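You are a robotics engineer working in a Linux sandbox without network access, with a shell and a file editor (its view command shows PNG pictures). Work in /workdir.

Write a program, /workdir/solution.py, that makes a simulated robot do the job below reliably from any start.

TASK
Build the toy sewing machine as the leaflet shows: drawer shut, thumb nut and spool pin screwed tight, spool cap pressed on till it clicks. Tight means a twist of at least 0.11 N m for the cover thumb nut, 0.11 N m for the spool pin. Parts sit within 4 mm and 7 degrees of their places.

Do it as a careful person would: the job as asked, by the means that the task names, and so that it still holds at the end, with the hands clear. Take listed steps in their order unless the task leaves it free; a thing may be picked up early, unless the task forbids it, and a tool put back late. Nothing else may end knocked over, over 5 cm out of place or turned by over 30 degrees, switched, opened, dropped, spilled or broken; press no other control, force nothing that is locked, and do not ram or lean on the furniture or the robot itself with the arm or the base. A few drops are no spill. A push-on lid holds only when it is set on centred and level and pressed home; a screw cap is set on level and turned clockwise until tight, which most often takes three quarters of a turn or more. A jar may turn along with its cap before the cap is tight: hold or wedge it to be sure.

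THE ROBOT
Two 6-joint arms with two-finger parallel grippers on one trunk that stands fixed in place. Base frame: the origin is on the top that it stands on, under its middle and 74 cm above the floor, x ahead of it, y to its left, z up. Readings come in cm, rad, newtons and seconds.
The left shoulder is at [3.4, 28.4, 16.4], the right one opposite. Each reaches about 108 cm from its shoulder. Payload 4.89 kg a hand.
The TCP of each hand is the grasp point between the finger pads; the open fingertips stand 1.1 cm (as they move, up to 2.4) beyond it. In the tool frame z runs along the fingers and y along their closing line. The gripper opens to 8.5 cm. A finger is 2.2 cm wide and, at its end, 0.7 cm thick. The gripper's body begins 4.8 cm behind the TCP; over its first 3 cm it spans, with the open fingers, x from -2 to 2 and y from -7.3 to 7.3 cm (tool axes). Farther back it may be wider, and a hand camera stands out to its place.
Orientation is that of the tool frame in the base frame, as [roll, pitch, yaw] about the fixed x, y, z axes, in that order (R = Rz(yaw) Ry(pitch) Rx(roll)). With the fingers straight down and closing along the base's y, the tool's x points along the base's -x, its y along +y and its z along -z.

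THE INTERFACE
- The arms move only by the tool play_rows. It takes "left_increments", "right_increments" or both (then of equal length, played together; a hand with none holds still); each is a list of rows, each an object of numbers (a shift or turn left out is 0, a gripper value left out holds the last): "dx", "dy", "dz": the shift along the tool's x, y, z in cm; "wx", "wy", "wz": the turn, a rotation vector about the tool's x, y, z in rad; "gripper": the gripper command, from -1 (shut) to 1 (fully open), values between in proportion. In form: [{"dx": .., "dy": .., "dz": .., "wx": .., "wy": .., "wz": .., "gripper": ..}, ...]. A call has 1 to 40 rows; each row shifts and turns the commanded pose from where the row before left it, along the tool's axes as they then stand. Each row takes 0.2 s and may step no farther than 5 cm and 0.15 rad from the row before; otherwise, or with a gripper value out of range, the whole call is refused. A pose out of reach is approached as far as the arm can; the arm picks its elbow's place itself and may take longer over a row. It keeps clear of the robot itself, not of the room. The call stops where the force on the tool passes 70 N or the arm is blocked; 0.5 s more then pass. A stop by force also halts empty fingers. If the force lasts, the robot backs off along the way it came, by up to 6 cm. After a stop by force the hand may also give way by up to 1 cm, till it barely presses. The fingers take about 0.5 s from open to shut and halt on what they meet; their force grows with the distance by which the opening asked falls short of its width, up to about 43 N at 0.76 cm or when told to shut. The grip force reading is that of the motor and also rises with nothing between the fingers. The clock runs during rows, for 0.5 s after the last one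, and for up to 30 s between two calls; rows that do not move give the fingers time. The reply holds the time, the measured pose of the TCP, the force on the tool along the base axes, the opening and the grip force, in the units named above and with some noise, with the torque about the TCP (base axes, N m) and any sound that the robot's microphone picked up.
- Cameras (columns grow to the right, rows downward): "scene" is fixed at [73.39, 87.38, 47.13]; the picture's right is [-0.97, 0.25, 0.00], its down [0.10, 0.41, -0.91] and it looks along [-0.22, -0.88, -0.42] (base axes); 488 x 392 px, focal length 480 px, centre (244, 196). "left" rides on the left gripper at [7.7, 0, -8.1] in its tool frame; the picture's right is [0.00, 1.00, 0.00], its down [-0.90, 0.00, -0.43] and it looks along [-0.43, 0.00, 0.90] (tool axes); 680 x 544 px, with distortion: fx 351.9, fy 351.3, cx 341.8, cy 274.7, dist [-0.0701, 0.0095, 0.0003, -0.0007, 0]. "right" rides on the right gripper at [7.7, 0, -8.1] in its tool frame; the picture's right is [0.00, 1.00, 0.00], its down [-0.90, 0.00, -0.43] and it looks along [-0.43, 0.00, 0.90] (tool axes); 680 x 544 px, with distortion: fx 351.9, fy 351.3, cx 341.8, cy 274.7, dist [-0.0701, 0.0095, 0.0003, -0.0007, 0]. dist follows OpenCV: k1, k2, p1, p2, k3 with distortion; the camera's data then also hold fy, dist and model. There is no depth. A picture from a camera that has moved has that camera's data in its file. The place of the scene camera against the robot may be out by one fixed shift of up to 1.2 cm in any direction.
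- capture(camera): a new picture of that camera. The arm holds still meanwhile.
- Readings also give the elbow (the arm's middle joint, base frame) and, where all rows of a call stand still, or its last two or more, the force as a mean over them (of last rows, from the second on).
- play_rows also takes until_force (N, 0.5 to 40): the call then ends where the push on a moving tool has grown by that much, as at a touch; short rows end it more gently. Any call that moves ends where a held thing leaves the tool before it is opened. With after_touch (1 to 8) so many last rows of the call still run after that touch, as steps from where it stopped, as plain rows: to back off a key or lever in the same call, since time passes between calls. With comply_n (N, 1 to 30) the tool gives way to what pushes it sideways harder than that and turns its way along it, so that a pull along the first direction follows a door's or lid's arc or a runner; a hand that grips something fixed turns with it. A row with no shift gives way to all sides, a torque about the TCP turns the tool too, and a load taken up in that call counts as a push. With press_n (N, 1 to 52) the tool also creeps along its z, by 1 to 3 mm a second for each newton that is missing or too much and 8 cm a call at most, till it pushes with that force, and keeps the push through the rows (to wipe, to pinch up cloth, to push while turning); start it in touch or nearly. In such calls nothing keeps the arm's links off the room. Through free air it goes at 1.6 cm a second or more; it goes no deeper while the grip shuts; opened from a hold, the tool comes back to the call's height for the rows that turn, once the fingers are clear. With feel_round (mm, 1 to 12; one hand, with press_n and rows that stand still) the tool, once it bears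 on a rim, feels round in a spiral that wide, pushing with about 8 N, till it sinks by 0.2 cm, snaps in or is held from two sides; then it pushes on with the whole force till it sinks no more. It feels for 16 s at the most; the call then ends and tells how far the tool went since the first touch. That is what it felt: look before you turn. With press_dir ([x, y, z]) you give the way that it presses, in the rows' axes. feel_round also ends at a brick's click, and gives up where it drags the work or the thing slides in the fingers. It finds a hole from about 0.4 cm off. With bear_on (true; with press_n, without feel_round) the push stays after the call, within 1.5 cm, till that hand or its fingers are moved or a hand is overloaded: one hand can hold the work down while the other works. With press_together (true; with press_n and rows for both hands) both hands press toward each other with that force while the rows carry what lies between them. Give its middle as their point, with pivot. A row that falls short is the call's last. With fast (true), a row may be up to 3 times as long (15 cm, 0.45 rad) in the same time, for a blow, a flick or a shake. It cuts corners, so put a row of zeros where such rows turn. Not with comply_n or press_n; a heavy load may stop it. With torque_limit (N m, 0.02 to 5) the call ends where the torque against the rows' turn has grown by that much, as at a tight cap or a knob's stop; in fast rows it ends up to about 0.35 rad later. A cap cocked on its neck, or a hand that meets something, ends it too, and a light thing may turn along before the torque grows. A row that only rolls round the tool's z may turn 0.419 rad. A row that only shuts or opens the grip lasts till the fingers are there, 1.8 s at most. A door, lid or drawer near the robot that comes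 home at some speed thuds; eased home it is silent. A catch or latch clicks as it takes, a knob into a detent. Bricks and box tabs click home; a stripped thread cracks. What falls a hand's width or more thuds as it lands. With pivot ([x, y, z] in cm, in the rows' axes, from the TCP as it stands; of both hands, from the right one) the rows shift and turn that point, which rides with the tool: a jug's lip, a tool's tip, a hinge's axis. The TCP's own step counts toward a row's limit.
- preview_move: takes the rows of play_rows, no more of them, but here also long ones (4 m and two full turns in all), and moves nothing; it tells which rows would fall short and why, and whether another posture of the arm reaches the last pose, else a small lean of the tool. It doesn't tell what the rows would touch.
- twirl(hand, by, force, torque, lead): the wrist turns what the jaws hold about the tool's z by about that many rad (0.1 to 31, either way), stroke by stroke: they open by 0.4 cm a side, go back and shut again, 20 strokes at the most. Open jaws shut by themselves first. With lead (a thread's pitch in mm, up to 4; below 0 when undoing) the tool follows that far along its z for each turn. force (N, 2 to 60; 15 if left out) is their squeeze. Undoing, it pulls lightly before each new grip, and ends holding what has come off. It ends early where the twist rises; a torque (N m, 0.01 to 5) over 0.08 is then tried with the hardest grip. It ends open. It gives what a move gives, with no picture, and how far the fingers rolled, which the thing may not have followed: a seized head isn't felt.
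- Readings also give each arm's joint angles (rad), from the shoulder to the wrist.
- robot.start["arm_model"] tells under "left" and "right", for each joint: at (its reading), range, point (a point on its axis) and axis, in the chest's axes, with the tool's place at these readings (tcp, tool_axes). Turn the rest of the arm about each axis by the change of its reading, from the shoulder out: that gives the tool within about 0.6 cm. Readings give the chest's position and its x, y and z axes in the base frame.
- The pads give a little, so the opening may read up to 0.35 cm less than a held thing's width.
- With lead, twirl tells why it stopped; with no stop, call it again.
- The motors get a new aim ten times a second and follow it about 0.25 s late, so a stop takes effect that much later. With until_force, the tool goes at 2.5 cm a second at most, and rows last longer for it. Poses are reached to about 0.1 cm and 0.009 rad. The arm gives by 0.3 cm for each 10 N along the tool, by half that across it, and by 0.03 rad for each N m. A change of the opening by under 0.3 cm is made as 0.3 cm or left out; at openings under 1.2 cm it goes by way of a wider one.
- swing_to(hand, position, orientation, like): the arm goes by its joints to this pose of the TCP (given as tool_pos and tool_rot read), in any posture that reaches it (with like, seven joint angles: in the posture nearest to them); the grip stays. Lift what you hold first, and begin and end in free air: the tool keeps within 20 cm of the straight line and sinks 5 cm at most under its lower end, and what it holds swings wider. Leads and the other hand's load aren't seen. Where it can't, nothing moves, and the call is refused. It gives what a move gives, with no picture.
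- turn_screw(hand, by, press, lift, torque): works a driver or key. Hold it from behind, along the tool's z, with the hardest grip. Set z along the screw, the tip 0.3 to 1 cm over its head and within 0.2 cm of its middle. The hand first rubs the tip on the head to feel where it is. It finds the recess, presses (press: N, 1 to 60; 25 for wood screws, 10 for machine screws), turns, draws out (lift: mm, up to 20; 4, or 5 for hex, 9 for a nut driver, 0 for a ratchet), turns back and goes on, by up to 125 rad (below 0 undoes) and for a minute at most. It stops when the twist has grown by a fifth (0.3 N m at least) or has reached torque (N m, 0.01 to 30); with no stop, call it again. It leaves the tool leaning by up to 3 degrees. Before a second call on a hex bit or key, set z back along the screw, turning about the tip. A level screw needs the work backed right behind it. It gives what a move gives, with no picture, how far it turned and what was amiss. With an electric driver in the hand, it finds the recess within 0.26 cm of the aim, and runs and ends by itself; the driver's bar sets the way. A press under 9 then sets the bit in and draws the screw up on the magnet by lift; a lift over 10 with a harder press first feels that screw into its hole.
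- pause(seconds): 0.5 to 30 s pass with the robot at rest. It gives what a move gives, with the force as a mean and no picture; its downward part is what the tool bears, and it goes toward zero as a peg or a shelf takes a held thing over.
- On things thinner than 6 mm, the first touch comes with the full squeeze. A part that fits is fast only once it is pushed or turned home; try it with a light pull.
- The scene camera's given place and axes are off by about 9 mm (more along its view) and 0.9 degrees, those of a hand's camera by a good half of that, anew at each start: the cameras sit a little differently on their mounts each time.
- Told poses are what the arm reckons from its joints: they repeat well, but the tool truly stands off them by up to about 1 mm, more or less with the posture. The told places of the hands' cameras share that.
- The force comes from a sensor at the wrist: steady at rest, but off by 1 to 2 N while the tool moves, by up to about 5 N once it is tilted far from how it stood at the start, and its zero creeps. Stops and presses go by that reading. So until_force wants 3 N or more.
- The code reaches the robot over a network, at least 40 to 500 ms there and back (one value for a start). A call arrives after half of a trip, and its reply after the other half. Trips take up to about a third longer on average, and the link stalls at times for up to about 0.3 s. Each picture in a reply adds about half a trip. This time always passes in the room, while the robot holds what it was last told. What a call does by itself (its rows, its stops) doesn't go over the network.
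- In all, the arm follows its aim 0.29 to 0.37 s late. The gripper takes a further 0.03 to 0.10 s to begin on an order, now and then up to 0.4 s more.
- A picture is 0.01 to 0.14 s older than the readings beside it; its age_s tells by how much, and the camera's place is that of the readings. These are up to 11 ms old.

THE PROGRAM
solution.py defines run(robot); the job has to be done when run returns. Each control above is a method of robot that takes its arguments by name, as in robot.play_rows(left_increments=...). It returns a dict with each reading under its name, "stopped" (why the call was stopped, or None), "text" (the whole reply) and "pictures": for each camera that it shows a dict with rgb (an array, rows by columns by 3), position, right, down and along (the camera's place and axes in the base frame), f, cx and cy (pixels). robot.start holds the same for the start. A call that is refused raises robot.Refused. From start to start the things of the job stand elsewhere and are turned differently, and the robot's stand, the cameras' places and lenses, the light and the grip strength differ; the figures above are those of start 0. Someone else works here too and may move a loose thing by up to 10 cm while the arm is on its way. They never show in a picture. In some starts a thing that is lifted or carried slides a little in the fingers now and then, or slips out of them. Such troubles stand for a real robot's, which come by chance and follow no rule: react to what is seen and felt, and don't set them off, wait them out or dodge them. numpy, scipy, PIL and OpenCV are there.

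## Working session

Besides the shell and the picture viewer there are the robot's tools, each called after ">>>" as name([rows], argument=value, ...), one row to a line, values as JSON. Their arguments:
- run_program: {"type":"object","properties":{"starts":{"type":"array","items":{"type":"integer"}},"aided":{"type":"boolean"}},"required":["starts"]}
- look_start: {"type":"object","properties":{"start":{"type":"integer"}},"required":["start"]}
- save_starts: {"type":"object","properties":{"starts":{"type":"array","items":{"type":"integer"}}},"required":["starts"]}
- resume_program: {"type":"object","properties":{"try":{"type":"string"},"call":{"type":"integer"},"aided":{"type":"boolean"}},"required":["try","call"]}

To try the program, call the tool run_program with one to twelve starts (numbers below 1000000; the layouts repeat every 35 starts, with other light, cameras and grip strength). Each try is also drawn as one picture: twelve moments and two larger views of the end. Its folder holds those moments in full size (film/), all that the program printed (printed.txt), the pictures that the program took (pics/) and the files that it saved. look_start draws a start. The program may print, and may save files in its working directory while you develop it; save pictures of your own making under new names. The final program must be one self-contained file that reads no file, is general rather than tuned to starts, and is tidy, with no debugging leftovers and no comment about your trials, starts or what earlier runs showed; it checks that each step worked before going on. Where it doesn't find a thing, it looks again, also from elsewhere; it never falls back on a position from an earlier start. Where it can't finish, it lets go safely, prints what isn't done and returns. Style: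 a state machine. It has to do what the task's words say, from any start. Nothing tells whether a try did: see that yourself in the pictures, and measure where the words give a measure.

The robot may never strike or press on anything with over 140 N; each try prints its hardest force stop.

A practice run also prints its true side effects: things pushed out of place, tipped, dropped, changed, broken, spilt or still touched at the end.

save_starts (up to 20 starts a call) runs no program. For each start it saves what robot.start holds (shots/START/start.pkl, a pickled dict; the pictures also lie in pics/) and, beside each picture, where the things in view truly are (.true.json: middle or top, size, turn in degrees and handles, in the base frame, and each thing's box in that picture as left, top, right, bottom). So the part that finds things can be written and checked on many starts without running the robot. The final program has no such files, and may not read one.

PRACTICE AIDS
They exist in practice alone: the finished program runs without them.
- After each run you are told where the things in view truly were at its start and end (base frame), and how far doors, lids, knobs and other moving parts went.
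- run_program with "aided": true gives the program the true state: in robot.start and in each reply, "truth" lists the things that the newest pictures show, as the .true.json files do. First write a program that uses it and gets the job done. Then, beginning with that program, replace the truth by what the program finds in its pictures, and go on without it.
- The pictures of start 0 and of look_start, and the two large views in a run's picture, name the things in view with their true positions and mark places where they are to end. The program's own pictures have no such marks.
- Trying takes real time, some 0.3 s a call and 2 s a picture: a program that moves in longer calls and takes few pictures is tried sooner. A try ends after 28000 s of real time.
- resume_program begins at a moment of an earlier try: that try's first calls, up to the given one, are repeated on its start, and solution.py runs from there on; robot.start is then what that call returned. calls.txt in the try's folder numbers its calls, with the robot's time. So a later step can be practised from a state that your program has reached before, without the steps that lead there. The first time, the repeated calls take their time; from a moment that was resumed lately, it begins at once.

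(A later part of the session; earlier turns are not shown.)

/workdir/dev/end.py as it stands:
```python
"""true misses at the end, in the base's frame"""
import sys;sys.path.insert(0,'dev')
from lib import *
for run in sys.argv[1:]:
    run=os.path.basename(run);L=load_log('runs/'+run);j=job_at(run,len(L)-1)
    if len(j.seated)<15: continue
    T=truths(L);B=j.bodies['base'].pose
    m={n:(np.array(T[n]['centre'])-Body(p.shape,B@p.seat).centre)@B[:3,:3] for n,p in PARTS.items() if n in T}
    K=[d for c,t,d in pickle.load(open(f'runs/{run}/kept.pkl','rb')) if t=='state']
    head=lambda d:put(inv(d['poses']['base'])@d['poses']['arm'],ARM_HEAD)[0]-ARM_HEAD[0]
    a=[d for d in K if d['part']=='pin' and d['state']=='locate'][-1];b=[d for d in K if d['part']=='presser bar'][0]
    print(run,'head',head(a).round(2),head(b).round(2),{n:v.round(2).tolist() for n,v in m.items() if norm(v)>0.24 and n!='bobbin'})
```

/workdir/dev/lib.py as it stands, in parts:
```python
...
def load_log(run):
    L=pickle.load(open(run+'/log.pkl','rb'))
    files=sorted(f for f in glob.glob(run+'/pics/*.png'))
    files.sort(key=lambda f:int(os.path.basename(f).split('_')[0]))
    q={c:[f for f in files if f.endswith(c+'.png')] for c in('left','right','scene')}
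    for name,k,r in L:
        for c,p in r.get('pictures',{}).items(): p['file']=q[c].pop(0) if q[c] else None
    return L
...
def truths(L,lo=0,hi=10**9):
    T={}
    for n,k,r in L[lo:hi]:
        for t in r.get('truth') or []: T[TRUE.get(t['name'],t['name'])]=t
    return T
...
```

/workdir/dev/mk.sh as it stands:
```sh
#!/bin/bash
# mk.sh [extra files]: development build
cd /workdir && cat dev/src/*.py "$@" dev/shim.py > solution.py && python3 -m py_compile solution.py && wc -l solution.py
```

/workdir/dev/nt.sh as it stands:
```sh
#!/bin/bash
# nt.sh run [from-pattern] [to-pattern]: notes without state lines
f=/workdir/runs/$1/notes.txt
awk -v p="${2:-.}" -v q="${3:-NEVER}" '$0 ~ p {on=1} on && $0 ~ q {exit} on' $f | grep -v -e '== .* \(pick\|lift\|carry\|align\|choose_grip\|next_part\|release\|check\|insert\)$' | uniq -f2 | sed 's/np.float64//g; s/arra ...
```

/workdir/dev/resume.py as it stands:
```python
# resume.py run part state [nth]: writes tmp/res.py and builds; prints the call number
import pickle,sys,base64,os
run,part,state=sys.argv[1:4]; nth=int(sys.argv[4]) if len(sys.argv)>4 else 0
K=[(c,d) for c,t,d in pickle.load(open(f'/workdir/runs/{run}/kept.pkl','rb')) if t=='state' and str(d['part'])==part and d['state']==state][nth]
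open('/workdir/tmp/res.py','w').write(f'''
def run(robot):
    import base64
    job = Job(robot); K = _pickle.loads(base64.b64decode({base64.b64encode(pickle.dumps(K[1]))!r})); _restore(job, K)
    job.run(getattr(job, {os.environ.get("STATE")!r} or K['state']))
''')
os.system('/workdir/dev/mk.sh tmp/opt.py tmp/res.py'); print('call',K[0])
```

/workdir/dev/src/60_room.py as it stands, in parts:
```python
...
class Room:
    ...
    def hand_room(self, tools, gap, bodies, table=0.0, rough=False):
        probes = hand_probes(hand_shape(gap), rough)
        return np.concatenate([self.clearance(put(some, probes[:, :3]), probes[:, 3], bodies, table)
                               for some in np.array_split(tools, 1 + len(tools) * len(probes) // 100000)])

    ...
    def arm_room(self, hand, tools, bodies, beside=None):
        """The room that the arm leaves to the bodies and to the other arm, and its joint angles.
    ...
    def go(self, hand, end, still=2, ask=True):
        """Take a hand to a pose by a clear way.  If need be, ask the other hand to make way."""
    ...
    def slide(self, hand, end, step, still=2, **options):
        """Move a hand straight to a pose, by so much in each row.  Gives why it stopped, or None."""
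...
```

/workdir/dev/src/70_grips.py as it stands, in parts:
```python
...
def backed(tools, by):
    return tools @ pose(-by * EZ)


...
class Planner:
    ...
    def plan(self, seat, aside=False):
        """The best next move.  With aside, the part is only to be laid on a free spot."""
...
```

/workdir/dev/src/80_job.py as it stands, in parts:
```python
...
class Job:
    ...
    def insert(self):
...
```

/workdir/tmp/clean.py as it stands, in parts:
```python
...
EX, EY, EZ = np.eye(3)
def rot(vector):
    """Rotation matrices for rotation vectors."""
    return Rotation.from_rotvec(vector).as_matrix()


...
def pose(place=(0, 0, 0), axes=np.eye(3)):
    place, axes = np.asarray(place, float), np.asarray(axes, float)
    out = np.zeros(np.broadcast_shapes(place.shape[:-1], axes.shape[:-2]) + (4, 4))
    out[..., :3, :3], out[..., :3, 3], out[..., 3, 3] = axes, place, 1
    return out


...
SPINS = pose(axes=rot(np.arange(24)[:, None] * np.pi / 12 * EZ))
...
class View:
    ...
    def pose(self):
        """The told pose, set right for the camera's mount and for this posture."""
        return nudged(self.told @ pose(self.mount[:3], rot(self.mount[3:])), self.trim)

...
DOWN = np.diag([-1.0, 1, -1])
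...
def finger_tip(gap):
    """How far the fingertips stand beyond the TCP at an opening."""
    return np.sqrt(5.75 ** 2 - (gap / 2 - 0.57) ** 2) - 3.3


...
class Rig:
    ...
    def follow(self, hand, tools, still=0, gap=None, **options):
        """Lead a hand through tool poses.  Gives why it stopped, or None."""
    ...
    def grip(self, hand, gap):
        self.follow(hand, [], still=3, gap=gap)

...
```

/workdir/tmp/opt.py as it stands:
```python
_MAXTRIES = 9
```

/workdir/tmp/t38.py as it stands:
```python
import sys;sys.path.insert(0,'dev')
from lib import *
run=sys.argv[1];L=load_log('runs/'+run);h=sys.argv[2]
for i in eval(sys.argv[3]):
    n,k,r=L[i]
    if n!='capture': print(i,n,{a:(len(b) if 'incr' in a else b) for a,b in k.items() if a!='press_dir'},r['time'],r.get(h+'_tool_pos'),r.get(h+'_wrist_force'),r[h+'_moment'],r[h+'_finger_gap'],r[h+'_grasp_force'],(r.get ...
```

>>> run_program(starts=[7,11,6,8,14,15,17,20], aided=true)

```text
start 7: the program ran to its end; ended at 2129 s after 728 calls; force stops 0; side effects: none; picture: runs/029_start7/film.png
truly, at the start (base frame, cm): toy drawer middle [59.4, -28.8, 2.0], turned -155.0 degrees; toy bobbin middle [57.1, 18.0, 1.6], turned 170.0 degrees; toy needle plate middle [59.5, -15.0, 2.2], turned 90.0 degrees; toy thimble middle [58.0, 32.6, 2.1], turned 69.0 degrees; toy pincushion middle [59.7, 42.9, 2.5], turned 82.0 degrees; toy pillar middle [49.2, 30.8, 4.9], turned 127.0 degrees; tension knob middle [57.4, 36.5, 4.0], turned 90.0 degrees; toy arm middle [38.3, -23.3, 4.6], turned 69.0 degrees; handwheel shaft middle [65.0, -2.2, 2.2], turned -149.0 degrees; top cover middle [48.2, -22.5, 1.7], turned -91.0 degrees; needle bar middle [39.0, 32.4, 6.0], turned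 90.0 degrees; presser bar middle [39.0, 37.6, 6.7], turned 90.0 degrees; toy spool middle [36.1, 9.9, 3.2], turned -173.0 degrees; cover thumb nut middle [63.0, 6.8, 1.7], turned 135.0 degrees; spool pin middle [63.9, 32.9, 2.2], turned -126.0 degrees; spool cap middle [55.0, 6.4, 1.7], turned 153.0 degrees
truly, at the end (base frame, cm): toy drawer middle [49.4, 6.3, 2.6], turned 93.0 degrees; toy needle plate middle [46.0, -1.5, 4.9], turned 93.0 degrees; toy thimble middle [49.8, 6.2, 5.5], turned -13.0 degrees; toy pincushion middle [41.5, 5.8, 5.9], turned -12.0 degrees; toy pillar middle [45.3, 12.5, 8.3], turned 94.0 degrees; tension knob middle [47.4, 12.6, 8.2], turned 92.0 degrees; toy arm middle [45.7, 5.4, 12.9], turned 93.0 degrees; handwheel shaft middle [46.2, 9.7, 13.2], turned 93.0 degrees; top cover middle [45.5, 8.1, 14.7], turned 93.0 degrees; needle bar middle [46.8, -2.7, 11.8], turned -34.0 degrees; presser bar middle [45.2, -0.5, 11.1], turned 68.0 degrees; toy spool middle [44.3, 11.4, 19.8], turned 116.0 degrees; cover thumb nut middle [44.7, 4.9, 16.1], turned 124.0 degrees; spool pin middle [44.3, 11.4, 19.1], turned -85.0 degrees; spool cap middle [44.3, 11.4, 22.8], turned 158.0 degrees
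drawer: the right hand fell short: stopped in row 1 (right hand): the held thing left the tool; the commanded pose is now the measured one
spool: the right hand fell short: stopped in row 19 (right hand): the held thing left the tool; the commanded pose is now the measured one
The sewing machine is built.
calls 729 cpu 194

start 11: the program ran to its end; ended at 2072 s after 675 calls; force stops 0; side effects: none; picture: runs/029_start11/film.png
truly, at the start (base frame, cm): toy drawer middle [63.0, -43.8, 2.0], turned -11.0 degrees; toy bobbin middle [63.3, 9.6, 1.6], turned -116.0 degrees; toy needle plate middle [59.5, -30.0, 2.2], turned 90.0 degrees; toy thimble middle [44.3, 14.0, 2.1], turned 49.0 degrees; toy pincushion middle [64.9, 27.1, 2.0], turned 77.0 degrees; toy pillar middle [43.4, -25.1, 4.9], turned -13.0 degrees; tension knob middle [57.4, 21.5, 4.0], turned 90.0 degrees; toy arm middle [28.3, -36.6, 3.4], turned 175.0 degrees; handwheel shaft middle [52.0, -34.9, 4.1], turned 90.0 degrees; top cover middle [45.5, -38.0, 1.7], turned 90.0 degrees; needle bar middle [39.0, 17.4, 6.0], turned 90.0 degrees; presser bar middle [39.0, 22.6, 6.7], turned 90.0 degrees; toy spool middle [67.1, 1.0, 1.5], turned 90.0 degrees; cover thumb nut middle [57.5, 5.2, 1.7], turned 109.0 degrees; spool pin middle [40.9, 28.8, 2.2], turned -163.0 degrees; spool cap middle [60.5, -11.0, 1.7], turned -49.0 degrees
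truly, at the end (base frame, cm): toy drawer middle [48.9, -9.4, 2.6], turned 89.0 degrees; toy needle plate middle [45.0, -16.9, 4.9], turned -91.0 degrees; toy thimble middle [49.4, -9.4, 5.5], turned 29.0 degrees; toy pincushion middle [41.0, -9.3, 5.9], turned 21.0 degrees; toy pillar middle [45.2, -2.8, 8.3], turned 90.0 degrees; tension knob middle [47.3, -2.9, 8.2], turned 91.0 degrees; toy arm middle [45.1, -10.0, 12.9], turned 89.0 degrees; handwheel shaft middle [46.0, -5.8, 13.2], turned 89.0 degrees; top cover middle [45.1, -7.3, 14.7], turned 89.0 degrees; needle bar middle [45.6, -18.0, 11.8], turned 74.0 degrees; presser bar middle [44.2, -15.7, 11.1], turned 82.0 degrees; toy spool middle [44.2, -3.8, 19.8], turned 81.0 degrees; cover thumb nut middle [44.1, -10.4, 16.1], turned 109.0 degrees; spool pin middle [44.2, -3.8, 19.1], turned 1.0 degrees; spool cap middle [44.2, -3.8, 22.8], turned -153.0 degrees
The sewing machine is built.
calls 676 cpu 182

start 6: the program ran to its end; ended at 2199 s after 704 calls; force stops 0; side effects: none; picture: runs/029_start6/film.png
truly, at the start (base frame, cm): toy drawer middle [57.2, -31.5, 2.0], turned -101.0 degrees; toy bobbin middle [54.1, 40.9, 1.6], turned 145.0 degrees; toy needle plate middle [59.5, -15.0, 2.2], turned 90.0 degrees; toy thimble middle [65.0, 35.5, 0.9], turned 83.0 degrees; toy pincushion middle [51.8, 34.9, 2.5], turned 48.0 degrees; toy pillar middle [39.5, 23.0, 4.9], turned 90.0 degrees; tension knob middle [57.4, 36.5, 4.0], turned 90.0 degrees; toy arm middle [35.6, -19.9, 4.6], turned 90.0 degrees; handwheel shaft middle [62.5, -1.6, 2.7], turned -90.0 degrees; top cover middle [45.5, -23.0, 1.7], turned 90.0 degrees; needle bar middle [39.0, 32.4, 6.0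], turned 90.0 degrees; presser bar middle [39.0, 37.6, 6.7], turned 90.0 degrees; toy spool middle [41.0, 42.9, 3.2], turned -49.0 degrees; cover thumb nut middle [59.6, 29.7, 1.7], turned 114.0 degrees; spool pin middle [52.3, 26.2, 2.2], turned -173.0 degrees; spool cap middle [54.5, -0.5, 1.7], turned 128.0 degrees
truly, at the end (base frame, cm): toy drawer middle [48.9, 5.8, 2.6], turned 91.0 degrees; toy needle plate middle [45.2, -1.7, 4.9], turned 91.0 degrees; toy thimble middle [49.5, 5.8, 5.5], turned -4.0 degrees; toy pincushion middle [41.0, 5.7, 5.9], turned -50.0 degrees; toy pillar middle [45.0, 12.2, 8.3], turned 91.0 degrees; tension knob middle [47.2, 12.3, 8.2], turned 90.0 degrees; toy arm middle [45.1, 5.1, 12.9], turned 91.0 degrees; handwheel shaft middle [45.8, 9.4, 13.2], turned 91.0 degrees; top cover middle [45.1, 7.8, 14.7], turned 91.0 degrees; needle bar middle [45.9, -2.9, 11.8], turned -19.0 degrees; presser bar middle [44.5, -0.6, 11.1], turned 9.0 degrees; toy spool middle [44.0, 11.2, 19.8], turned -119.0 degrees; cover thumb nut middle [44.1, 4.7, 16.1], turned -46.0 degrees; spool pin middle [44.0, 11.2, 19.1], turned -119.0 degrees; spool cap middle [44.0, 11.2, 22.8], turned 61.0 degrees
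pillar: the left hand fell short: stopped in row 9 (left hand): the held thing left the tool; the commanded pose is now the measured one
The sewing machine is built.
calls 705 cpu 208

start 8: the program ran to its end; ended at 2116 s after 670 calls; force stops 0; side effects: none; picture: runs/029_start8/film.png
truly, at the start (base frame, cm): toy drawer middle [55.4, -39.1, 1.7], turned -78.0 degrees; toy bobbin middle [56.7, 15.9, 1.6], turned 156.0 degrees; toy needle plate middle [59.5, -20.0, 2.2], turned 90.0 degrees; toy thimble middle [43.0, 27.9, 2.1], turned 143.0 degrees; toy pincushion middle [53.6, 37.1, 2.5], turned 118.0 degrees; toy pillar middle [46.5, 15.8, 4.9], turned 122.0 degrees; tension knob middle [57.4, 31.5, 4.0], turned 90.0 degrees; toy arm middle [29.8, -36.0, 3.5], turned -166.0 degrees; handwheel shaft middle [52.0, -24.9, 4.1], turned 90.0 degrees; top cover middle [45.5, -28.0, 1.7], turned 90.0 degrees; needle bar middle [39.0, 27.4, 6.0], turned 90.0 degrees; presser bar middle [39.0, 32.6, 6.7], turned 90.0 degrees; toy spool middle [31.4, 33.4, 1.5], turned -88.0 degrees; cover thumb nut middle [34.9, 1.1, 1.7], turned 25.0 degrees; spool pin middle [61.1, 20.1, 2.2], turned 119.0 degrees; spool cap middle [57.1, -9.0, 1.7], turned -16.0 degrees
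truly, at the end (base frame, cm): toy drawer middle [48.8, 0.9, 2.6], turned 92.0 degrees; toy needle plate middle [45.3, -6.8, 4.9], turned -88.0 degrees; toy thimble middle [49.4, 1.0, 5.5], turned 160.0 degrees; toy pincushion middle [41.0, 0.6, 5.9], turned 67.0 degrees; toy pillar middle [44.9, 7.3, 8.3], turned 92.0 degrees; tension knob middle [46.9, 7.3, 8.2], turned 91.0 degrees; toy arm middle [45.1, 0.2, 12.9], turned 92.0 degrees; handwheel shaft middle [45.8, 4.4, 13.2], turned 92.0 degrees; top cover middle [45.0, 2.8, 14.7], turned 91.0 degrees; needle bar middle [46.1, -8.0, 11.8], turned 78.0 degrees; presser bar middle [44.5, -5.7, 11.1], turned 50.0 degrees; toy spool middle [43.9, 6.2, 19.8], turned 152.0 degrees; cover thumb nut middle [44.1, -0.3, 16.1], turned -2.0 degrees; spool pin middle [43.9, 6.2, 19.1], turned -50.0 degrees; spool cap middle [43.9, 6.2, 22.8], turned -38.0 degrees
The sewing machine is built.
calls 671 cpu 178

start 14: the program ran to its end; ended at 2216 s after 716 calls; force stops 0; side effects: none; picture: runs/029_start14/film.png
truly, at the start (base frame, cm): toy drawer middle [56.4, -32.8, 2.0], turned -95.0 degrees; toy bobbin middle [56.9, 41.8, 1.6], turned -146.0 degrees; toy needle plate middle [59.5, -15.0, 2.2], turned 90.0 degrees; toy thimble middle [51.1, 18.9, 2.1], turned -89.0 degrees; toy pincushion middle [46.6, 26.0, 2.5], turned -73.0 degrees; toy pillar middle [63.3, 26.1, 4.9], turned -18.0 degrees; tension knob middle [57.4, 36.5, 4.0], turned 90.0 degrees; toy arm middle [38.5, -20.6, 4.6], turned 90.0 degrees; handwheel shaft middle [52.0, -19.9, 4.1], turned 90.0 degrees; top cover middle [45.4, -20.4, 1.7], turned -88.0 degrees; needle bar middle [39.0, 32.4, 6.0], turned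 90.0 degrees; presser bar middle [39.0, 37.6, 6.7], turned 90.0 degrees; toy spool middle [42.8, 40.8, 3.2], turned 110.0 degrees; cover thumb nut middle [47.3, 36.0, 1.7], turned -170.0 degrees; spool pin middle [64.9, 9.9, 1.3], turned -12.0 degrees; spool cap middle [59.9, 2.0, 1.7], turned -169.0 degrees
truly, at the end (base frame, cm): toy drawer middle [48.3, 6.4, 2.6], turned 99.0 degrees; toy needle plate middle [45.8, -1.7, 4.9], turned -80.0 degrees; toy thimble middle [48.8, 6.4, 5.5], turned -37.0 degrees; toy pincushion middle [40.5, 5.0, 5.9], turned -137.0 degrees; toy pillar middle [43.5, 12.1, 8.3], turned 100.0 degrees; tension knob middle [45.6, 12.5, 8.2], turned 99.0 degrees; toy arm middle [44.7, 5.1, 12.9], turned 99.0 degrees; handwheel shaft middle [44.8, 9.4, 13.2], turned 99.0 degrees; top cover middle [44.3, 7.7, 14.7], turned 99.0 degrees; needle bar middle [46.7, -2.7, 11.8], turned -30.0 degrees; presser bar middle [44.9, -0.7, 11.1], turned 72.0 degrees; toy spool middle [42.7, 11.0, 19.8], turned 54.0 degrees; cover thumb nut middle [43.7, 4.6, 16.1], turned 91.0 degrees; spool pin middle [42.7, 11.0, 19.1], turned -109.0 degrees; spool cap middle [42.7, 11.0, 22.8], turned 132.0 degrees
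cover: it has slid in the fingers, or its seat has moved
The sewing machine is built.
calls 717 cpu 182

start 15: the program ran to its end; ended at 2307 s after 770 calls; force stops 0; side effects: none; picture: runs/029_start15/film.png
truly, at the start (base frame, cm): toy drawer middle [63.0, -40.9, 2.0], turned 19.0 degrees; toy bobbin middle [53.5, 26.4, 1.6], turned 138.0 degrees; toy needle plate middle [59.5, -25.0, 2.2], turned 90.0 degrees; toy thimble middle [49.3, 20.5, 2.1], turned 23.0 degrees; toy pincushion middle [43.9, 23.1, 2.5], turned -39.0 degrees; toy pillar middle [42.8, 32.1, 4.9], turned -88.0 degrees; tension knob middle [57.4, 26.5, 4.0], turned 90.0 degrees; toy arm middle [38.5, -30.6, 4.6], turned 90.0 degrees; handwheel shaft middle [52.0, -29.9, 4.1], turned 90.0 degrees; top cover middle [45.5, -33.0, 1.7], turned 90.0 degrees; needle bar middle [39.0, 22.4, 6.0], turned 90.0 degrees; presser bar middle [39.0, 27.6, 6.7], turned 90.0 degrees; toy spool middle [37.0, 9.9, 3.2], turned 174.0 degrees; cover thumb nut middle [64.3, 31.4, 1.3], turned -147.0 degrees; spool pin middle [53.3, 15.2, 2.2], turned 70.0 degrees; spool cap middle [61.4, -2.5, 1.7], turned -23.0 degrees
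truly, at the end (base frame, cm): toy drawer middle [48.2, -3.9, 2.6], turned 93.0 degrees; toy needle plate middle [44.8, -11.6, 4.9], turned -87.0 degrees; toy thimble middle [48.7, -3.9, 5.5], turned 64.0 degrees; toy pincushion middle [40.4, -4.4, 5.9], turned -61.0 degrees; toy pillar middle [44.1, 2.4, 8.3], turned 93.0 degrees; tension knob middle [46.2, 2.4, 8.2], turned 91.0 degrees; toy arm middle [44.4, -4.8, 12.9], turned 92.0 degrees; handwheel shaft middle [45.0, -0.5, 13.2], turned 92.0 degrees; top cover middle [44.3, -2.1, 14.7], turned 92.0 degrees; needle bar middle [45.5, -12.8, 11.8], turned 81.0 degrees; presser bar middle [43.9, -10.6, 11.1], turned 96.0 degrees; toy spool middle [43.1, 1.3, 19.8], turned 110.0 degrees; cover thumb nut middle [43.4, -5.2, 16.1], turned 140.0 degrees; spool pin middle [43.1, 1.3, 19.1], turned -113.0 degrees; spool cap middle [43.1, 1.3, 22.8], turned -82.0 degrees
arm: it sticks short of its seat
arm: it has slid in the fingers, or its seat has moved
cap: the right hand fell short: stopped in row 14 (right hand): the held thing left the tool; the commanded pose is now the measured one
The sewing machine is built.
calls 771 cpu 218

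start 17: the program ran to its end; ended at 1981 s after 682 calls; force stops 0; side effects: none; picture: runs/029_start17/film.png
truly, at the start (base frame, cm): toy drawer middle [59.3, -27.0, 2.0], turned 90.0 degrees; toy bobbin middle [56.0, 26.0, 1.6], turned -69.0 degrees; toy needle plate middle [59.5, -15.0, 2.2], turned 90.0 degrees; toy thimble middle [37.4, 25.3, 2.1], turned 123.0 degrees; toy pincushion middle [63.4, 18.7, 2.5], turned -121.0 degrees; toy pillar middle [34.7, 33.7, 4.9], turned -93.0 degrees; tension knob middle [57.4, 36.5, 4.0], turned 90.0 degrees; toy arm middle [38.5, -20.6, 4.6], turned 90.0 degrees; handwheel shaft middle [52.0, -19.9, 4.1], turned 90.0 degrees; top cover middle [45.5, -23.0, 1.7], turned 90.0 degrees; needle bar middle [39.0, 32.4, 6.0], turned 90.0 degrees; presser bar middle [39.0, 37.6, 6.7], turned 90.0 degrees; toy spool middle [44.5, 28.6, 3.2], turned -88.0 degrees; cover thumb nut middle [39.2, 44.1, 1.2], turned 1.0 degrees; spool pin middle [62.2, 33.1, 2.2], turned 123.0 degrees; spool cap middle [60.1, 3.8, 1.7], turned 156.0 degrees
truly, at the end (base frame, cm): toy drawer middle [48.9, 5.8, 2.6], turned 91.0 degrees; toy needle plate middle [45.4, -1.8, 4.9], turned -89.0 degrees; toy thimble middle [49.5, 5.8, 5.5], turned 169.0 degrees; toy pincushion middle [41.1, 5.6, 5.9], turned 141.0 degrees; toy pillar middle [45.0, 12.2, 8.3], turned 92.0 degrees; tension knob middle [47.1, 12.2, 8.2], turned 90.0 degrees; toy arm middle [45.1, 5.1, 12.9], turned 91.0 degrees; handwheel shaft middle [45.8, 9.3, 13.2], turned 91.0 degrees; top cover middle [45.1, 7.7, 14.7], turned 91.0 degrees; needle bar middle [45.9, -3.0, 11.8], turned 62.0 degrees; presser bar middle [44.5, -0.8, 11.1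], turned -4.0 degrees; toy spool middle [44.0, 11.1, 19.8], turned -98.0 degrees; cover thumb nut middle [44.2, 4.6, 16.1], turned 170.0 degrees; spool pin middle [44.0, 11.2, 19.1], turned -42.0 degrees; spool cap middle [44.0, 11.2, 22.8], turned -156.0 degrees
cap: it is not where it was
The sewing machine is built.
calls 683 cpu 177

start 20: the program ran to its end; ended at 2125 s after 696 calls; force stops 0; side effects: none; picture: runs/029_start20/film.png
truly, at the start (base frame, cm): toy drawer middle [60.1, -27.6, 2.0], turned -94.0 degrees; toy bobbin middle [45.9, 33.7, 1.6], turned 95.0 degrees; toy needle plate middle [59.5, -15.0, 2.2], turned 90.0 degrees; toy thimble middle [62.8, 22.8, 2.1], turned -178.0 degrees; toy pincushion middle [64.9, 11.3, 2.0], turned -20.0 degrees; toy pillar middle [37.0, 26.4, 4.9], turned 175.0 degrees; tension knob middle [57.4, 36.5, 4.0], turned 90.0 degrees; toy arm middle [38.5, -20.6, 4.6], turned 90.0 degrees; handwheel shaft middle [52.0, -19.9, 4.1], turned 90.0 degrees; top cover middle [45.5, -23.0, 1.7], turned 90.0 degrees; needle bar middle [39.0, 32.4, 6.0], turned 90.0 degrees; presser bar middle [39.0, 37.6, 6.7], turned 90.0 degrees; toy spool middle [52.2, 23.8, 3.2], turned 23.0 degrees; cover thumb nut middle [64.4, 40.0, 1.3], turned 47.0 degrees; spool pin middle [52.6, 43.4, 2.2], turned 56.0 degrees; spool cap middle [61.1, -3.7, 1.7], turned 6.0 degrees
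truly, at the end (base frame, cm): toy drawer middle [48.7, 5.8, 2.6], turned 92.0 degrees; toy needle plate middle [45.2, -1.7, 4.9], turned -89.0 degrees; toy thimble middle [49.2, 5.9, 5.5], turned -134.0 degrees; toy pincushion middle [40.9, 5.6, 5.9], turned 50.0 degrees; toy pillar middle [44.8, 12.2, 8.3], turned 92.0 degrees; tension knob middle [46.9, 12.3, 8.2], turned 92.0 degrees; toy arm middle [45.0, 5.1, 12.9], turned 91.0 degrees; handwheel shaft middle [45.6, 9.4, 13.2], turned 91.0 degrees; top cover middle [44.9, 7.8, 14.7], turned 91.0 degrees; needle bar middle [45.9, -3.0, 11.8], turned -34.0 degrees; presser bar middle [44.4, -0.7, 11.1], turned 33.0 degrees; toy spool middle [43.8, 11.2, 19.8], turned -7.0 degrees; cover thumb nut middle [44.0, 4.7, 16.1], turned -34.0 degrees; spool pin middle [43.8, 11.2, 19.1], turned -123.0 degrees; spool cap middle [43.8, 11.2, 22.8], turned 14.0 degrees
thimble: the left hand fell short: stopped in row 8 (left hand): the held thing left the tool; the commanded pose is now the measured one
The sewing machine is built.
calls 697 cpu 184
```

```bash
cd /workdir; python3 dev/end.py runs/029*; dev/nt.sh 029_start15 'arm locate' 'shaft locate' | cut -c1-200; grep -h "machine" runs/029_start14/notes.txt | awk '{ if ($0 ~ /0\.0[2-9][0-9] *\]$/ || $0 ~ /0\.[1-9][0-9]* *\]$/) print }'
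```

```text
029_start11 head [ 0.06  0.   10.02] [-0.12 -0.02 10.37] {}
029_start14 head [ 0.12 -0.   10.02] [-0.02 -0.04 10.37] {}
029_start15 head [ 0.12  0.02 10.03] [-0.13 -0.05 10.43] {'presser bar': [-0.19, -0.09, -0.15]}
029_start17 head [0.07 0.01 9.98] [-0.11 -0.06 10.36] {'needle bar': [-0.25, -0.02, -0.15], 'presser bar': [-0.2, -0.08, -0.15]}
029_start20 head [ 0.11  0.01 10.02] [-0.06 -0.02 10.42] {}
029_start6 head [ 0.1  -0.   10.01] [-0.09 -0.02 10.4 ] {}
029_start7 head [ 0.21  0.03 10.01] [ 0.04 -0.01 10.44] {}
029_start8 head [ 0.11  0.01 10.01] [-0.06 -0.02 10.44] {}
[330] == arm locate
[337] located .56 .13 .00 [ 38.50 -30.43 3.06] tilt .55
[337] neighbour shaft 2 .49
[337] neighbour cover 2 .70
[337] neighbour cap 1 .47
[337] plan right True .74 .40 4.20 6.20 [-.00 -1. -.00 -.00 .00 -1. ] [-.00 -1. -. -. . -1. ]
[340] before pick [.64] [251.] 6.24
[340] neighbour shaft 1 .50
[340] neighbour cover 1 .69
[343] gripped 4.20 [-.79 -.8 1.52] 27.60
[351] machine .47 [-.05 .03 -.00]
[351] swing .00 -.00 -.00
[351] held [.43 .45 .44] 3
[351] aligned: in tool [-.03 -.10 .02 .02 .00 -. ]
[352] advance 5.90 [5.93 .07 .00] [ .15 -.43 -.25]
[353] advance 5.50 [5.50 .08 .00] [ .1 -.46 -.4 ]
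[354] advance 4.60 [4.55 .08 .00] [ .6 -.62 -.27]
[356] >> {'until_force': 5} r5 TOUCH F [.0, -.5, -1.0] gap 4.20
[356] advance 1.10 [3.87 .03 .00] [ . -.5 -1. ]
[357] >> {'press_n': 5, 'feel_round': 2.5} went: [-.16, .01, -.65] / r3 it sank and bears again, or is held from two sides F [.6, -1.0, -1.1] gap 4.20
[357] felt [3.00 .17 .02] [-.05 -.15 3.67]
[358] >> {'until_force': 5} r4 TOUCH F [.9, 1.1, -1.9] gap 4.20
[358] advance 0 [2.93 .17 .02] [ .9 1.1 -1.9]
[359] >> {'press_n': 5, 'feel_round': 2.5} went: [-.21, .14, -.44] / r3 it sank and bears again, or is held from two sides F [-.2, 4.5, 1.1] gap 4.20
[359] felt [2.47 .20 .04] [-.21 -.59 4.2 ]
[360] >> {'until_force': 5} r4 TOUCH F [.0, 4.0, .6] gap 4.20
[360] advance 0 [2.46 .30 .04] [. 4. .6]
[360] TROUBLE it sticks short of its seat
[360] == arm recover
[360] == arm withdraw
[362] plan right True .61 0 4.20 6.20 [-.00 -1. -. -.02 . -1. ] [-.00 -1. -. -.02 . -1. ]
[372] machine .54 [-.51 .12 .02]
[372] swing .00 -.00 -.00
[372] held [.19 .19 .49] 3
[372] aligned: in tool [-.22 .74 .00 -.01 -.02 . ]
[372] TROUBLE it has slid in the fingers, or its seat has moved
[372] == arm recover
[372] == arm withdraw
[373] plan right True .61 0 4.20 6.20 [-.00 -1. -. -.02 . -1. ] [ .02 -1. .02 -.00 -.02 -1. ]
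[380] machine .57 [-.03 .03 .00]
[380] swing .00 -.00 -.00
[380] held [.51 .51 .51] 3
[380] aligned: in tool [ .01 .03 -.02 .00 -. -.00]
[381] advance 5.90 [5.93 .01 .00] [ .12 -.58 -.8 ]
[382] advance 5.50 [5.50 .04 .00] [ .08 -.7 -.71]
[383] advance 4.60 [4.61 .04 .00] [ .22 -.57 -.57]
[384] advance 1.10 [1.10 .03 .00] [ .88 -1.24 -.17]
[385] advance 0 [.05 .07 .00] [ .25 -1. 1.08]
[391] machine .63 [-.01 .01 . ]
[391] swing .00 -.00 -.00
[391] check [.38 .61 .61] -.17 .05 .03
[478 126s] machine 0.446 [-0.507  0.227  0.153]
```

View /workdir/runs/029_start15/film.png

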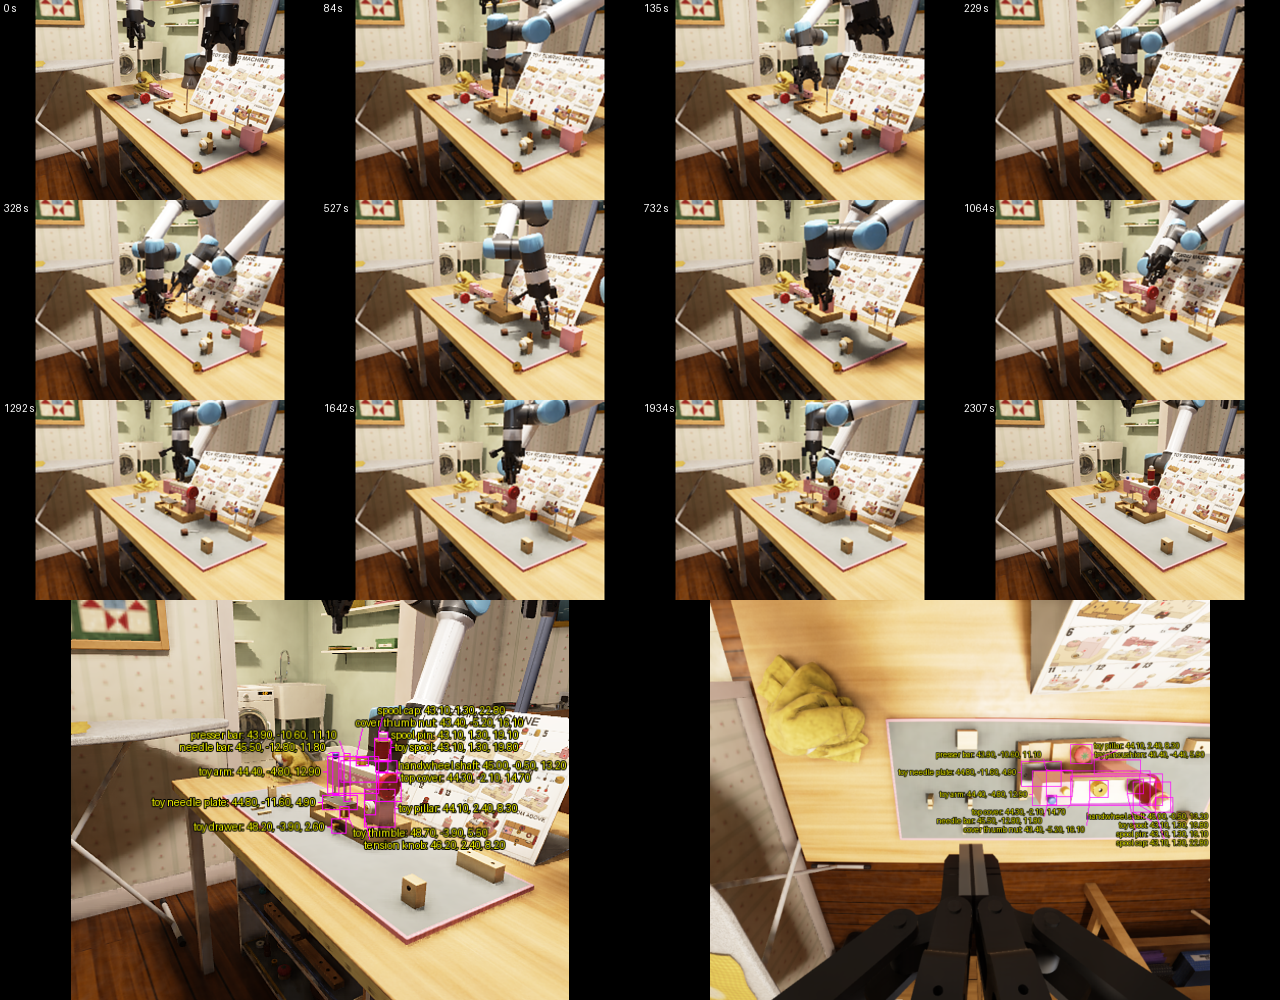

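```bash
cd /workdir && python3 tmp/t38.py 029_start15 left "range(347,358)" | cut -c1-200; python3 tmp/t38.py 029_start15 right "range(352,358)"| cut -c1-200; cat > tmp/t55.py <<'EOF'
import sys;sys.path.insert(0,'dev')
from lib import *
run=sys.argv[1];L=load_log('runs/'+run)
for i in eval(sys.argv[2]):
    T=truths(L,i,i+1);print(i,L[i][0],{n:(T[n]['centre'],T[n]['yaw'],T[n].get('tilt')) for n in sys.argv[3:] if n in T})
EOF
python3 tmp/t55.py 029_start15 "range(350,363)" arm plate pillar; dev/nt.sh 029_start14 'cover locate' 'pin locate' | cut -c1-180;  python3 tmp/t55.py 029_start14 "range(464,479)" arm plate pillar
```

```text
347 play_rows {'left_increments': 16} 878.2 [52.17, 8.23, 18.71] [-0.4, 0.0, -1.3] [-0.07, -0.04, 0.03] 3.64 0.1 
349 play_rows {'left_increments': 22} 884.4 [32.24, -4.07, 22.1] [0.1, -0.2, 1.3] [0.02, 0.11, 0.0] 3.64 0.0 
352 play_rows {'right_increments': 4, 'until_force': 5} 887.0 [32.24, -4.06, 22.1] [0.0, 0.1, 1.3] [0.0, 0.1, -0.01] 3.64 0.0 
353 play_rows {'right_increments': 5, 'until_force': 5} 888.8 [32.25, -4.06, 22.1] [0.2, -0.1, 1.2] [0.02, 0.11, 0.0] 3.64 0.0 
354 play_rows {'right_increments': 12, 'until_force': 5} 891.9 [32.25, -4.06, 22.1] [0.3, -0.1, 1.2] [0.02, 0.14, -0.01] 3.64 0.2 
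355 play_rows {'left_increments': 25} 897.9 [32.93, 55.0, 46.03] [0.1, -0.4, -0.7] [0.06, -0.01, 0.02] 3.64 0.0 
356 play_rows {'right_increments': 12, 'until_force': 5} 899.5 [32.94, 55.01, 46.04] [-0.2, -0.4, -0.6] [0.05, -0.04, 0.02] 3.64 0.0 stopped in row 5 (right hand): the force on the tool changed
357 play_rows {'right_increments': 3, 'press_n': 5, 'feel_round': 2.5} 906.0 [32.94, 55.01, 46.04] [-0.1, -0.6, -0.7] [0.08, -0.03, 0.02] 3.64 0.0 stopped in row 3 (right hand): it sank and bears agai
352 play_rows {'right_increments': 4, 'until_force': 5} 887.0 [45.22, -4.36, 20.08] [-0.1, -0.6, -0.2] [0.14, 0.0, 0.0] 4.2 27.4 
353 play_rows {'right_increments': 5, 'until_force': 5} 888.8 [45.24, -4.34, 19.66] [-0.1, -0.5, -0.3] [0.12, -0.02, 0.0] 4.2 27.4 
354 play_rows {'right_increments': 12, 'until_force': 5} 891.9 [45.29, -4.32, 18.71] [1.1, -0.4, -0.3] [0.12, 0.1, -0.02] 4.2 27.4 
355 play_rows {'left_increments': 25} 897.9 [45.29, -4.32, 18.71] [0.7, -0.4, -0.8] [0.11, 0.06, -0.02] 4.2 27.4 
356 play_rows {'right_increments': 12, 'until_force': 5} 899.5 [45.27, -4.38, 18.03] [0.0, -0.5, -1.0] [0.12, 0.0, -0.02] 4.2 27.5 stopped in row 5 (right hand): the force on the tool changed
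357 play_rows {'right_increments': 3, 'press_n': 5, 'feel_round': 2.5} 906.0 [45.15, -4.35, 17.15] [0.6, -1.0, -1.1] [0.05, 0.03, -0.01] 4.2 27.3 stopped in row 3 (right hand): it sank and bears again
350 capture {'arm': ([45.4, -5.1, 19.3], 90.0, 1), 'plate': ([45.3, -12.0, 4.9], -90.0, 0), 'pillar': ([45.3, 2.0, 8.3], 90.0, 0)}
351 capture {'arm': ([45.4, -5.1, 19.3], 90.0, 1), 'plate': ([45.3, -12.0, 4.9], -90.0, 0), 'pillar': ([45.3, 2.0, 8.3], 90.0, 0)}
352 play_rows {'arm': ([45.3, -5.1, 18.8], 90.0, 0), 'plate': ([45.3, -12.0, 4.9], -90.0, 0), 'pillar': ([45.3, 2.0, 8.3], 90.0, 0)}
353 play_rows {'arm': ([45.3, -5.1, 18.4], 90.0, 1), 'plate': ([45.3, -12.0, 4.9], -90.0, 0), 'pillar': ([45.3, 2.0, 8.3], 90.0, 0)}
354 play_rows {'arm': ([45.3, -5.1, 17.5], 90.0, 1), 'plate': ([45.3, -12.0, 4.9], -90.0, 0), 'pillar': ([45.3, 2.0, 8.3], 90.0, 0)}
355 play_rows {'arm': ([45.3, -5.1, 17.5], 90.0, 1), 'plate': ([45.3, -12.0, 4.9], -90.0, 0), 'pillar': ([45.3, 2.0, 8.3], 90.0, 0)}
356 play_rows {'arm': ([45.3, -5.1, 16.8], 90.0, 4), 'plate': ([45.3, -12.0, 4.9], -90.0, 0), 'pillar': ([45.3, 2.0, 8.3], 90.0, 0)}
357 play_rows {'arm': ([45.1, -5.2, 15.9], 89.0, 4), 'plate': ([45.2, -12.0, 4.9], -90.0, 0), 'pillar': ([45.2, 2.0, 8.3], 90.0, 0)}
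358 play_rows {'arm': ([45.1, -5.2, 15.8], 89.0, 4), 'plate': ([45.2, -12.0, 4.9], -90.0, 0), 'pillar': ([45.2, 2.0, 8.3], 90.0, 0)}
359 play_rows {'arm': ([44.9, -4.9, 15.4], 88.0, 4), 'plate': ([45.0, -11.8, 4.9], -90.0, 0), 'pillar': ([45.1, 2.2, 8.3], 90.0, 0)}
360 play_rows {'arm': ([44.9, -5.0, 15.4], 88.0, 3), 'plate': ([45.0, -11.8, 4.9], -90.0, 0), 'pillar': ([45.0, 2.2, 8.3], 90.0, 0)}
361 play_rows {'arm': ([44.7, -5.0, 15.7], 90.0, 2), 'plate': ([45.0, -11.9, 4.9], -89.0, 0), 'pillar': ([44.7, 2.2, 8.3], 91.0, 0)}
362 play_rows {'arm': ([44.6, -5.1, 19.4], 90.0, 2), 'plate': ([44.9, -11.9, 4.9], -89.0, 0), 'pillar': ([44.6, 2.1, 8.3], 91.0, 0)}
[394] == cover locate
[401] located .73 .05 .00 [ 45.45 -20.40 1.01] tilt .02
[401] plan right True 1.22 .63 4.20 6.20 [-.03 .99 . . . -1. ] [ .00 -.99 -.03 -.00 .03 -.99]
[405] before pick [.90] [121.] 6.20
[408] gripped 4.20 [-.46 .42 .74] 42.90
[417] machine .55 [-.01 .04 -.00]
[417] swing .00 409.84 409.84
[417] held [.21 .61 .61] 3
[417] aligned: in tool [-.10 -.02 .54 .01 .01 .00]
[417] TROUBLE it has slid in the fingers, or its seat has moved
[417] == cover recover
[417] == cover withdraw
[418] plan right True .04 0 4.20 6.20 [ .01 -1. -.02 -.00 .02 -1. ] [ .00 -.99 -.04 -.01 .04 -.99]
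[425] machine .56 [ .00 -.02 -. ]
[425] swing .00 430.65 430.65
[425] held [.60 .59 .60] 3
[425] aligned: in tool [ .01 .03 -.00 . -.00 -. ]
[425] == cover hook
[426] hook .70 .13 6.58 [3.45 .10 .10] [-.52 .78 -.8 ]
[427] hook .30 .13 6.58 [3.09 .20 .10] [-.7 1.32 -.17]
[428] hook -.45 .13 6.58 [2.38 .16 .10] [-.08 .64 .02]
[429] hook -.42 .13 6.58 [2.38 .16 .10] [-.04 .69 .07]
[430] hook -.50 .06 6.58 [2.16 .12 .03] [-.12 .44 1.49]
[431] hook -.65 0 6.58 [1.73 .06 .03] [ .65 -.96 .15]
[432] advance 1.10 [1.11 .08 .00] [ .27 -1.95 .74]
[433] advance 0 [.01 .05 .00] [-.66 -.76 .42]
[440] machine .58 [.02 .00 . ]
[440] swing -.00 308.43 297.05
[440] check [.68 .69 .69] -.00 .04 .00
[440] == nut locate
[446] located .53 .09 .01 [50.65 26.85 2.39] tilt 178.94
[446] neighbour pin 1 .40
[446] neighbour presser bar 1 .45
[446] neighbour spool 1 .50
[446] plan left True 1.79 .98 2.44 4.44 [-.63 -.77 -.01 .00 .01 -1. ] [-.84 .54 .01 .00 .03 -.99]
[449] before pick [.63] [80.] 4.44
[449] neighbour spool 1 .60
[452] gripped 2.49 [ .4 -.35 1.47] 43.20
[460] machine .52 [-.03 -.03 -.00]
[460] swing .00 820.81 800.20
[460] held [.53 .53 .55] 3
[460] aligned: in tool [-.02 .00 -.05 -.00 .01 -. ]
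[461] advance 1.90 [1.93 .04 .00] [ .18 -.52 .5 ]
[462] advance 1.50 [1.50 .07 .00] [ .01 -.77 .15]
[463] advance .62 [.61 .01 .00] [-.64 -1.6 1.42]
[463] == nut screw
[467] >> twirl {'hand': 'left', 'by': 25, 'force': 25, 'torque': .16, 'lead': 1.5} fingers rolled: 18.32 / strokes: 7 F [.7, .3, .9] gap 3.76
[467] twirled [-.04 -.07 -.18] [.54 .27 .96]
[468] >> twirl {'hand': 'left', 'by': 25, 'force': 25, 'torque': .16, 'lead': 1.5} fingers rolled: 15.70 / strokes: 6 F [.0, .0, 1.2] gap 3.72
[468] twirled [-.03 -.04 -.55] [-.15 -.06 1.08]
[469] >> twirl {'hand': 'left', 'by': 25, 'force': 25, 'torque': .16, 'lead': 1.5} fingers rolled: 3.94 / strokes: 4 / stopped: the twist at the wrist rose to the torque asked for 
[469] twirled [-.25 .01 -.59] [.67 .03 .67]
[470] >> twirl {'hand': 'left', 'by': 25, 'force': 25, 'torque': .16, 'lead': 1.5} fingers rolled: .0 / strokes: 2 / stopped: the twist at the wrist rose to the torque asked for F 
[470] twirled [-.32 .02 -.58] [ .87 -.24 1.11]
[478] machine .44 [-.50 .22 .15]
[478] swing .00 521.80 521.80
[478] check [.59 .61 .60] .03 .03 .00
[478] == pin square_arm
[482] machine .56 [ .02 -.00 -.00]
[482] swing .00 543.47 543.47
[482] arm head -.14
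[491] machine .58 [-.01 -.05 -.00]
[491] swing .01 569.14 516.52
[491] arm head -.01
464 play_rows {'arm': ([45.3, 4.8, 12.8], 90.0, 2), 'plate': ([45.3, -2.1, 4.9], -89.0, 0), 'pillar': ([45.3, 11.9, 8.3], 90.0, 0)}
465 play_rows {'arm': ([45.3, 4.8, 12.8], 90.0, 2), 'plate': ([45.3, -2.1, 4.9], -89.0, 0), 'pillar': ([45.3, 11.9, 8.3], 90.0, 0)}
466 play_rows {'arm': ([45.3, 4.8, 12.8], 90.0, 2), 'plate': ([45.3, -2.1, 4.9], -89.0, 0), 'pillar': ([45.3, 11.9, 8.3], 90.0, 0)}
467 twirl {'arm': ([45.2, 4.8, 12.8], 89.0, 2), 'plate': ([45.3, -2.1, 4.9], -89.0, 0), 'pillar': ([45.3, 11.9, 8.3], 90.0, 0)}
468 twirl {'arm': ([45.2, 4.8, 12.8], 89.0, 2), 'plate': ([45.3, -2.1, 4.9], -89.0, 0), 'pillar': ([45.3, 11.9, 8.3], 91.0, 0)}
469 twirl {'arm': ([44.9, 5.0, 12.8], 100.0, 2), 'plate': ([45.9, -1.9, 4.9], -81.0, 0), 'pillar': ([43.7, 12.0, 8.3], 100.0, 0)}
470 twirl {'arm': ([44.8, 5.0, 12.8], 99.0, 2), 'plate': ([45.9, -1.9, 4.9], -81.0, 0), 'pillar': ([43.7, 12.0, 8.3], 99.0, 0)}
471 play_rows {'arm': ([44.8, 5.0, 12.8], 99.0, 2), 'plate': ([45.9, -1.9, 4.9], -81.0, 0), 'pillar': ([43.7, 12.0, 8.3], 99.0, 0)}
472 play_rows {'arm': ([44.8, 5.0, 12.8], 99.0, 2), 'plate': ([45.9, -1.9, 4.9], -81.0, 0), 'pillar': ([43.7, 12.0, 8.3], 99.0, 0)}
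473 play_rows {'arm': ([44.8, 5.0, 12.8], 99.0, 2), 'plate': ([45.9, -1.9, 4.9], -81.0, 0), 'pillar': ([43.7, 12.0, 8.3], 99.0, 0)}
474 capture {'arm': ([44.8, 5.0, 12.8], 99.0, 2), 'plate': ([45.9, -1.9, 4.9], -81.0, 0), 'pillar': ([43.7, 12.0, 8.3], 99.0, 0)}
475 play_rows {'arm': ([44.8, 5.0, 12.8], 99.0, 2), 'plate': ([45.9, -1.9, 4.9], -81.0, 0), 'pillar': ([43.7, 12.0, 8.3], 99.0, 0)}
476 capture {'arm': ([44.8, 5.0, 12.8], 99.0, 2), 'plate': ([45.9, -1.9, 4.9], -81.0, 0), 'pillar': ([43.7, 12.0, 8.3], 99.0, 0)}
477 play_rows {'arm': ([44.8, 5.0, 12.8], 99.0, 2), 'plate': ([45.9, -1.9, 4.9], -81.0, 0), 'pillar': ([43.7, 12.0, 8.3], 99.0, 0)}
478 capture {'arm': ([44.8, 5.0, 12.8], 99.0, 2), 'plate': ([45.9, -1.9, 4.9], -81.0, 0), 'pillar': ([43.7, 12.0, 8.3], 99.0, 0)}
```

```bash
cd /workdir && cat > tmp/t56.py <<'EOF'
import sys;sys.path.insert(0,'dev')
from lib import *
for run in sys.argv[1:]:
    L=load_log(run);out=[]
    tw=[i for i,(n,k,r) in enumerate(L) if n=='twirl' and r.get('stopped')]
    for part,host,calls in (('nut','arm',tw[:2]),('pin','plate',tw[2:])):
        if not calls: continue
        v=[]
        for i in calls+[len(L)-1]:
            T=truths(L,i,i+1);v.append(int((T[part]['yaw']-T[host]['yaw'])%360) if part in T and host in T else None)
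        out.append((part,v))
    print(run[5:],len(tw),out,[(i,r['heard']) for i,(n,k,r) in enumerate(L) if r.get('heard')])
EOF
python3 tmp/t56.py runs/029* runs/027_start{4,5,10} runs/028_start{16,18,21,22}; grep -h "fingertip press" runs/02[789]*/notes.txt | wc -l
```

```text
029_start11 4 [('nut', [20, 20, 20]), ('pin', [89, 92, 92])] [(658, 'snap')]
029_start14 4 [('nut', [351, 351, 352]), ('pin', [337, 331, 331])] [(699, 'snap')]
029_start15 4 [('nut', [48, 47, 48]), ('pin', [347, 334, 334])] [(681, 'thud'), (739, 'snap')]
029_start17 4 [('nut', [86, 78, 79]), ('pin', [56, 47, 47])] [(665, 'snap')]
029_start20 4 [('nut', [235, 235, 235]), ('pin', [337, 325, 326])] [(666, 'snap')]
029_start6 4 [('nut', [223, 223, 223]), ('pin', [162, 150, 150])] [(674, 'snap')]
029_start7 4 [('nut', [30, 31, 31]), ('pin', [195, 181, 182])] [(711, 'snap')]
029_start8 4 [('nut', [266, 267, 266]), ('pin', [54, 38, 38])] [(638, 'snap')]
027_start4 4 [('nut', [315, 310, 310]), ('pin', [54, 50, 50])] [(662, 'snap')]
027_start5 4 [('nut', [238, 239, 239]), ('pin', [50, 44, 44])] [(748, 'snap')]
027_start10 4 [('nut', [194, 194, 195]), ('pin', [265, 252, 252])] [(771, 'snap')]
028_start16 4 [('nut', [12, 8, 9]), ('pin', [285, 281, 282])] [(656, 'snap')]
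028_start18 4 [('nut', [0, 0, 1]), ('pin', [343, 334, 334])] [(679, 'snap')]
028_start21 4 [('nut', [223, 224, 224]), ('pin', [271, 257, 258])] [(713, 'snap')]
028_start22 4 [('nut', [59, 59, 58]), ('pin', [221, 212, 212])] [(666, 'snap')]
0
```

```bash
cd /workdir && python3 dev/resume.py 029_start14 pin release && python3 - <<'EOF'
s=open('tmp/res.py').read()
s=s[:s.index('    job.run(')]+'''    rig, room, hand = job.rig, job.room, job.plan.hand
    def yaw(n): return [t['yaw'] for t in rig.reading['truth'] if t['name'] == n]
    def test(name):
        rig.grip(hand, 0); m0 = rig.reading[hand + '_moment'][2]; out = []
        for k in range(30):
            rig.follow(hand, [rig.aims[hand] @ pose(axes=rot(0.006 * EZ))], still=3)
            m = m0 - rig.reading[hand + '_moment'][2]
            out.append((round(m, 2), *yaw(name), *yaw('toy arm')))
            if m > 0.17: break
        print(name, out)
        rig.grip(hand, 3.6)
        room.slide(hand, backed(rig.tool(hand), 9), 0.8)
    test('spool pin')
    nut = job.bodies['nut']
    tools = pose(nut.centre + (finger_tip(2.44) - 0.45) * EZ, SPINS[:, :3, :3] @ DOWN)
    ok = np.minimum(room.hand_room(tools, 3.6, [job.bodies['pin']]), room.arm_room(hand, tools, [])[0])
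    tool = tools[np.argmax(ok)]
    room.go(hand, backed(tool, 3)); room.slide(hand, tool, 0.3, until_force=8)
    test('cover thumb nut')
'''
open('tmp/res.py','w').write(s)
EOF
dev/mk.sh tmp/opt.py tmp/res.py
```

```text
2695 solution.py
call 569
2713 solution.py
```

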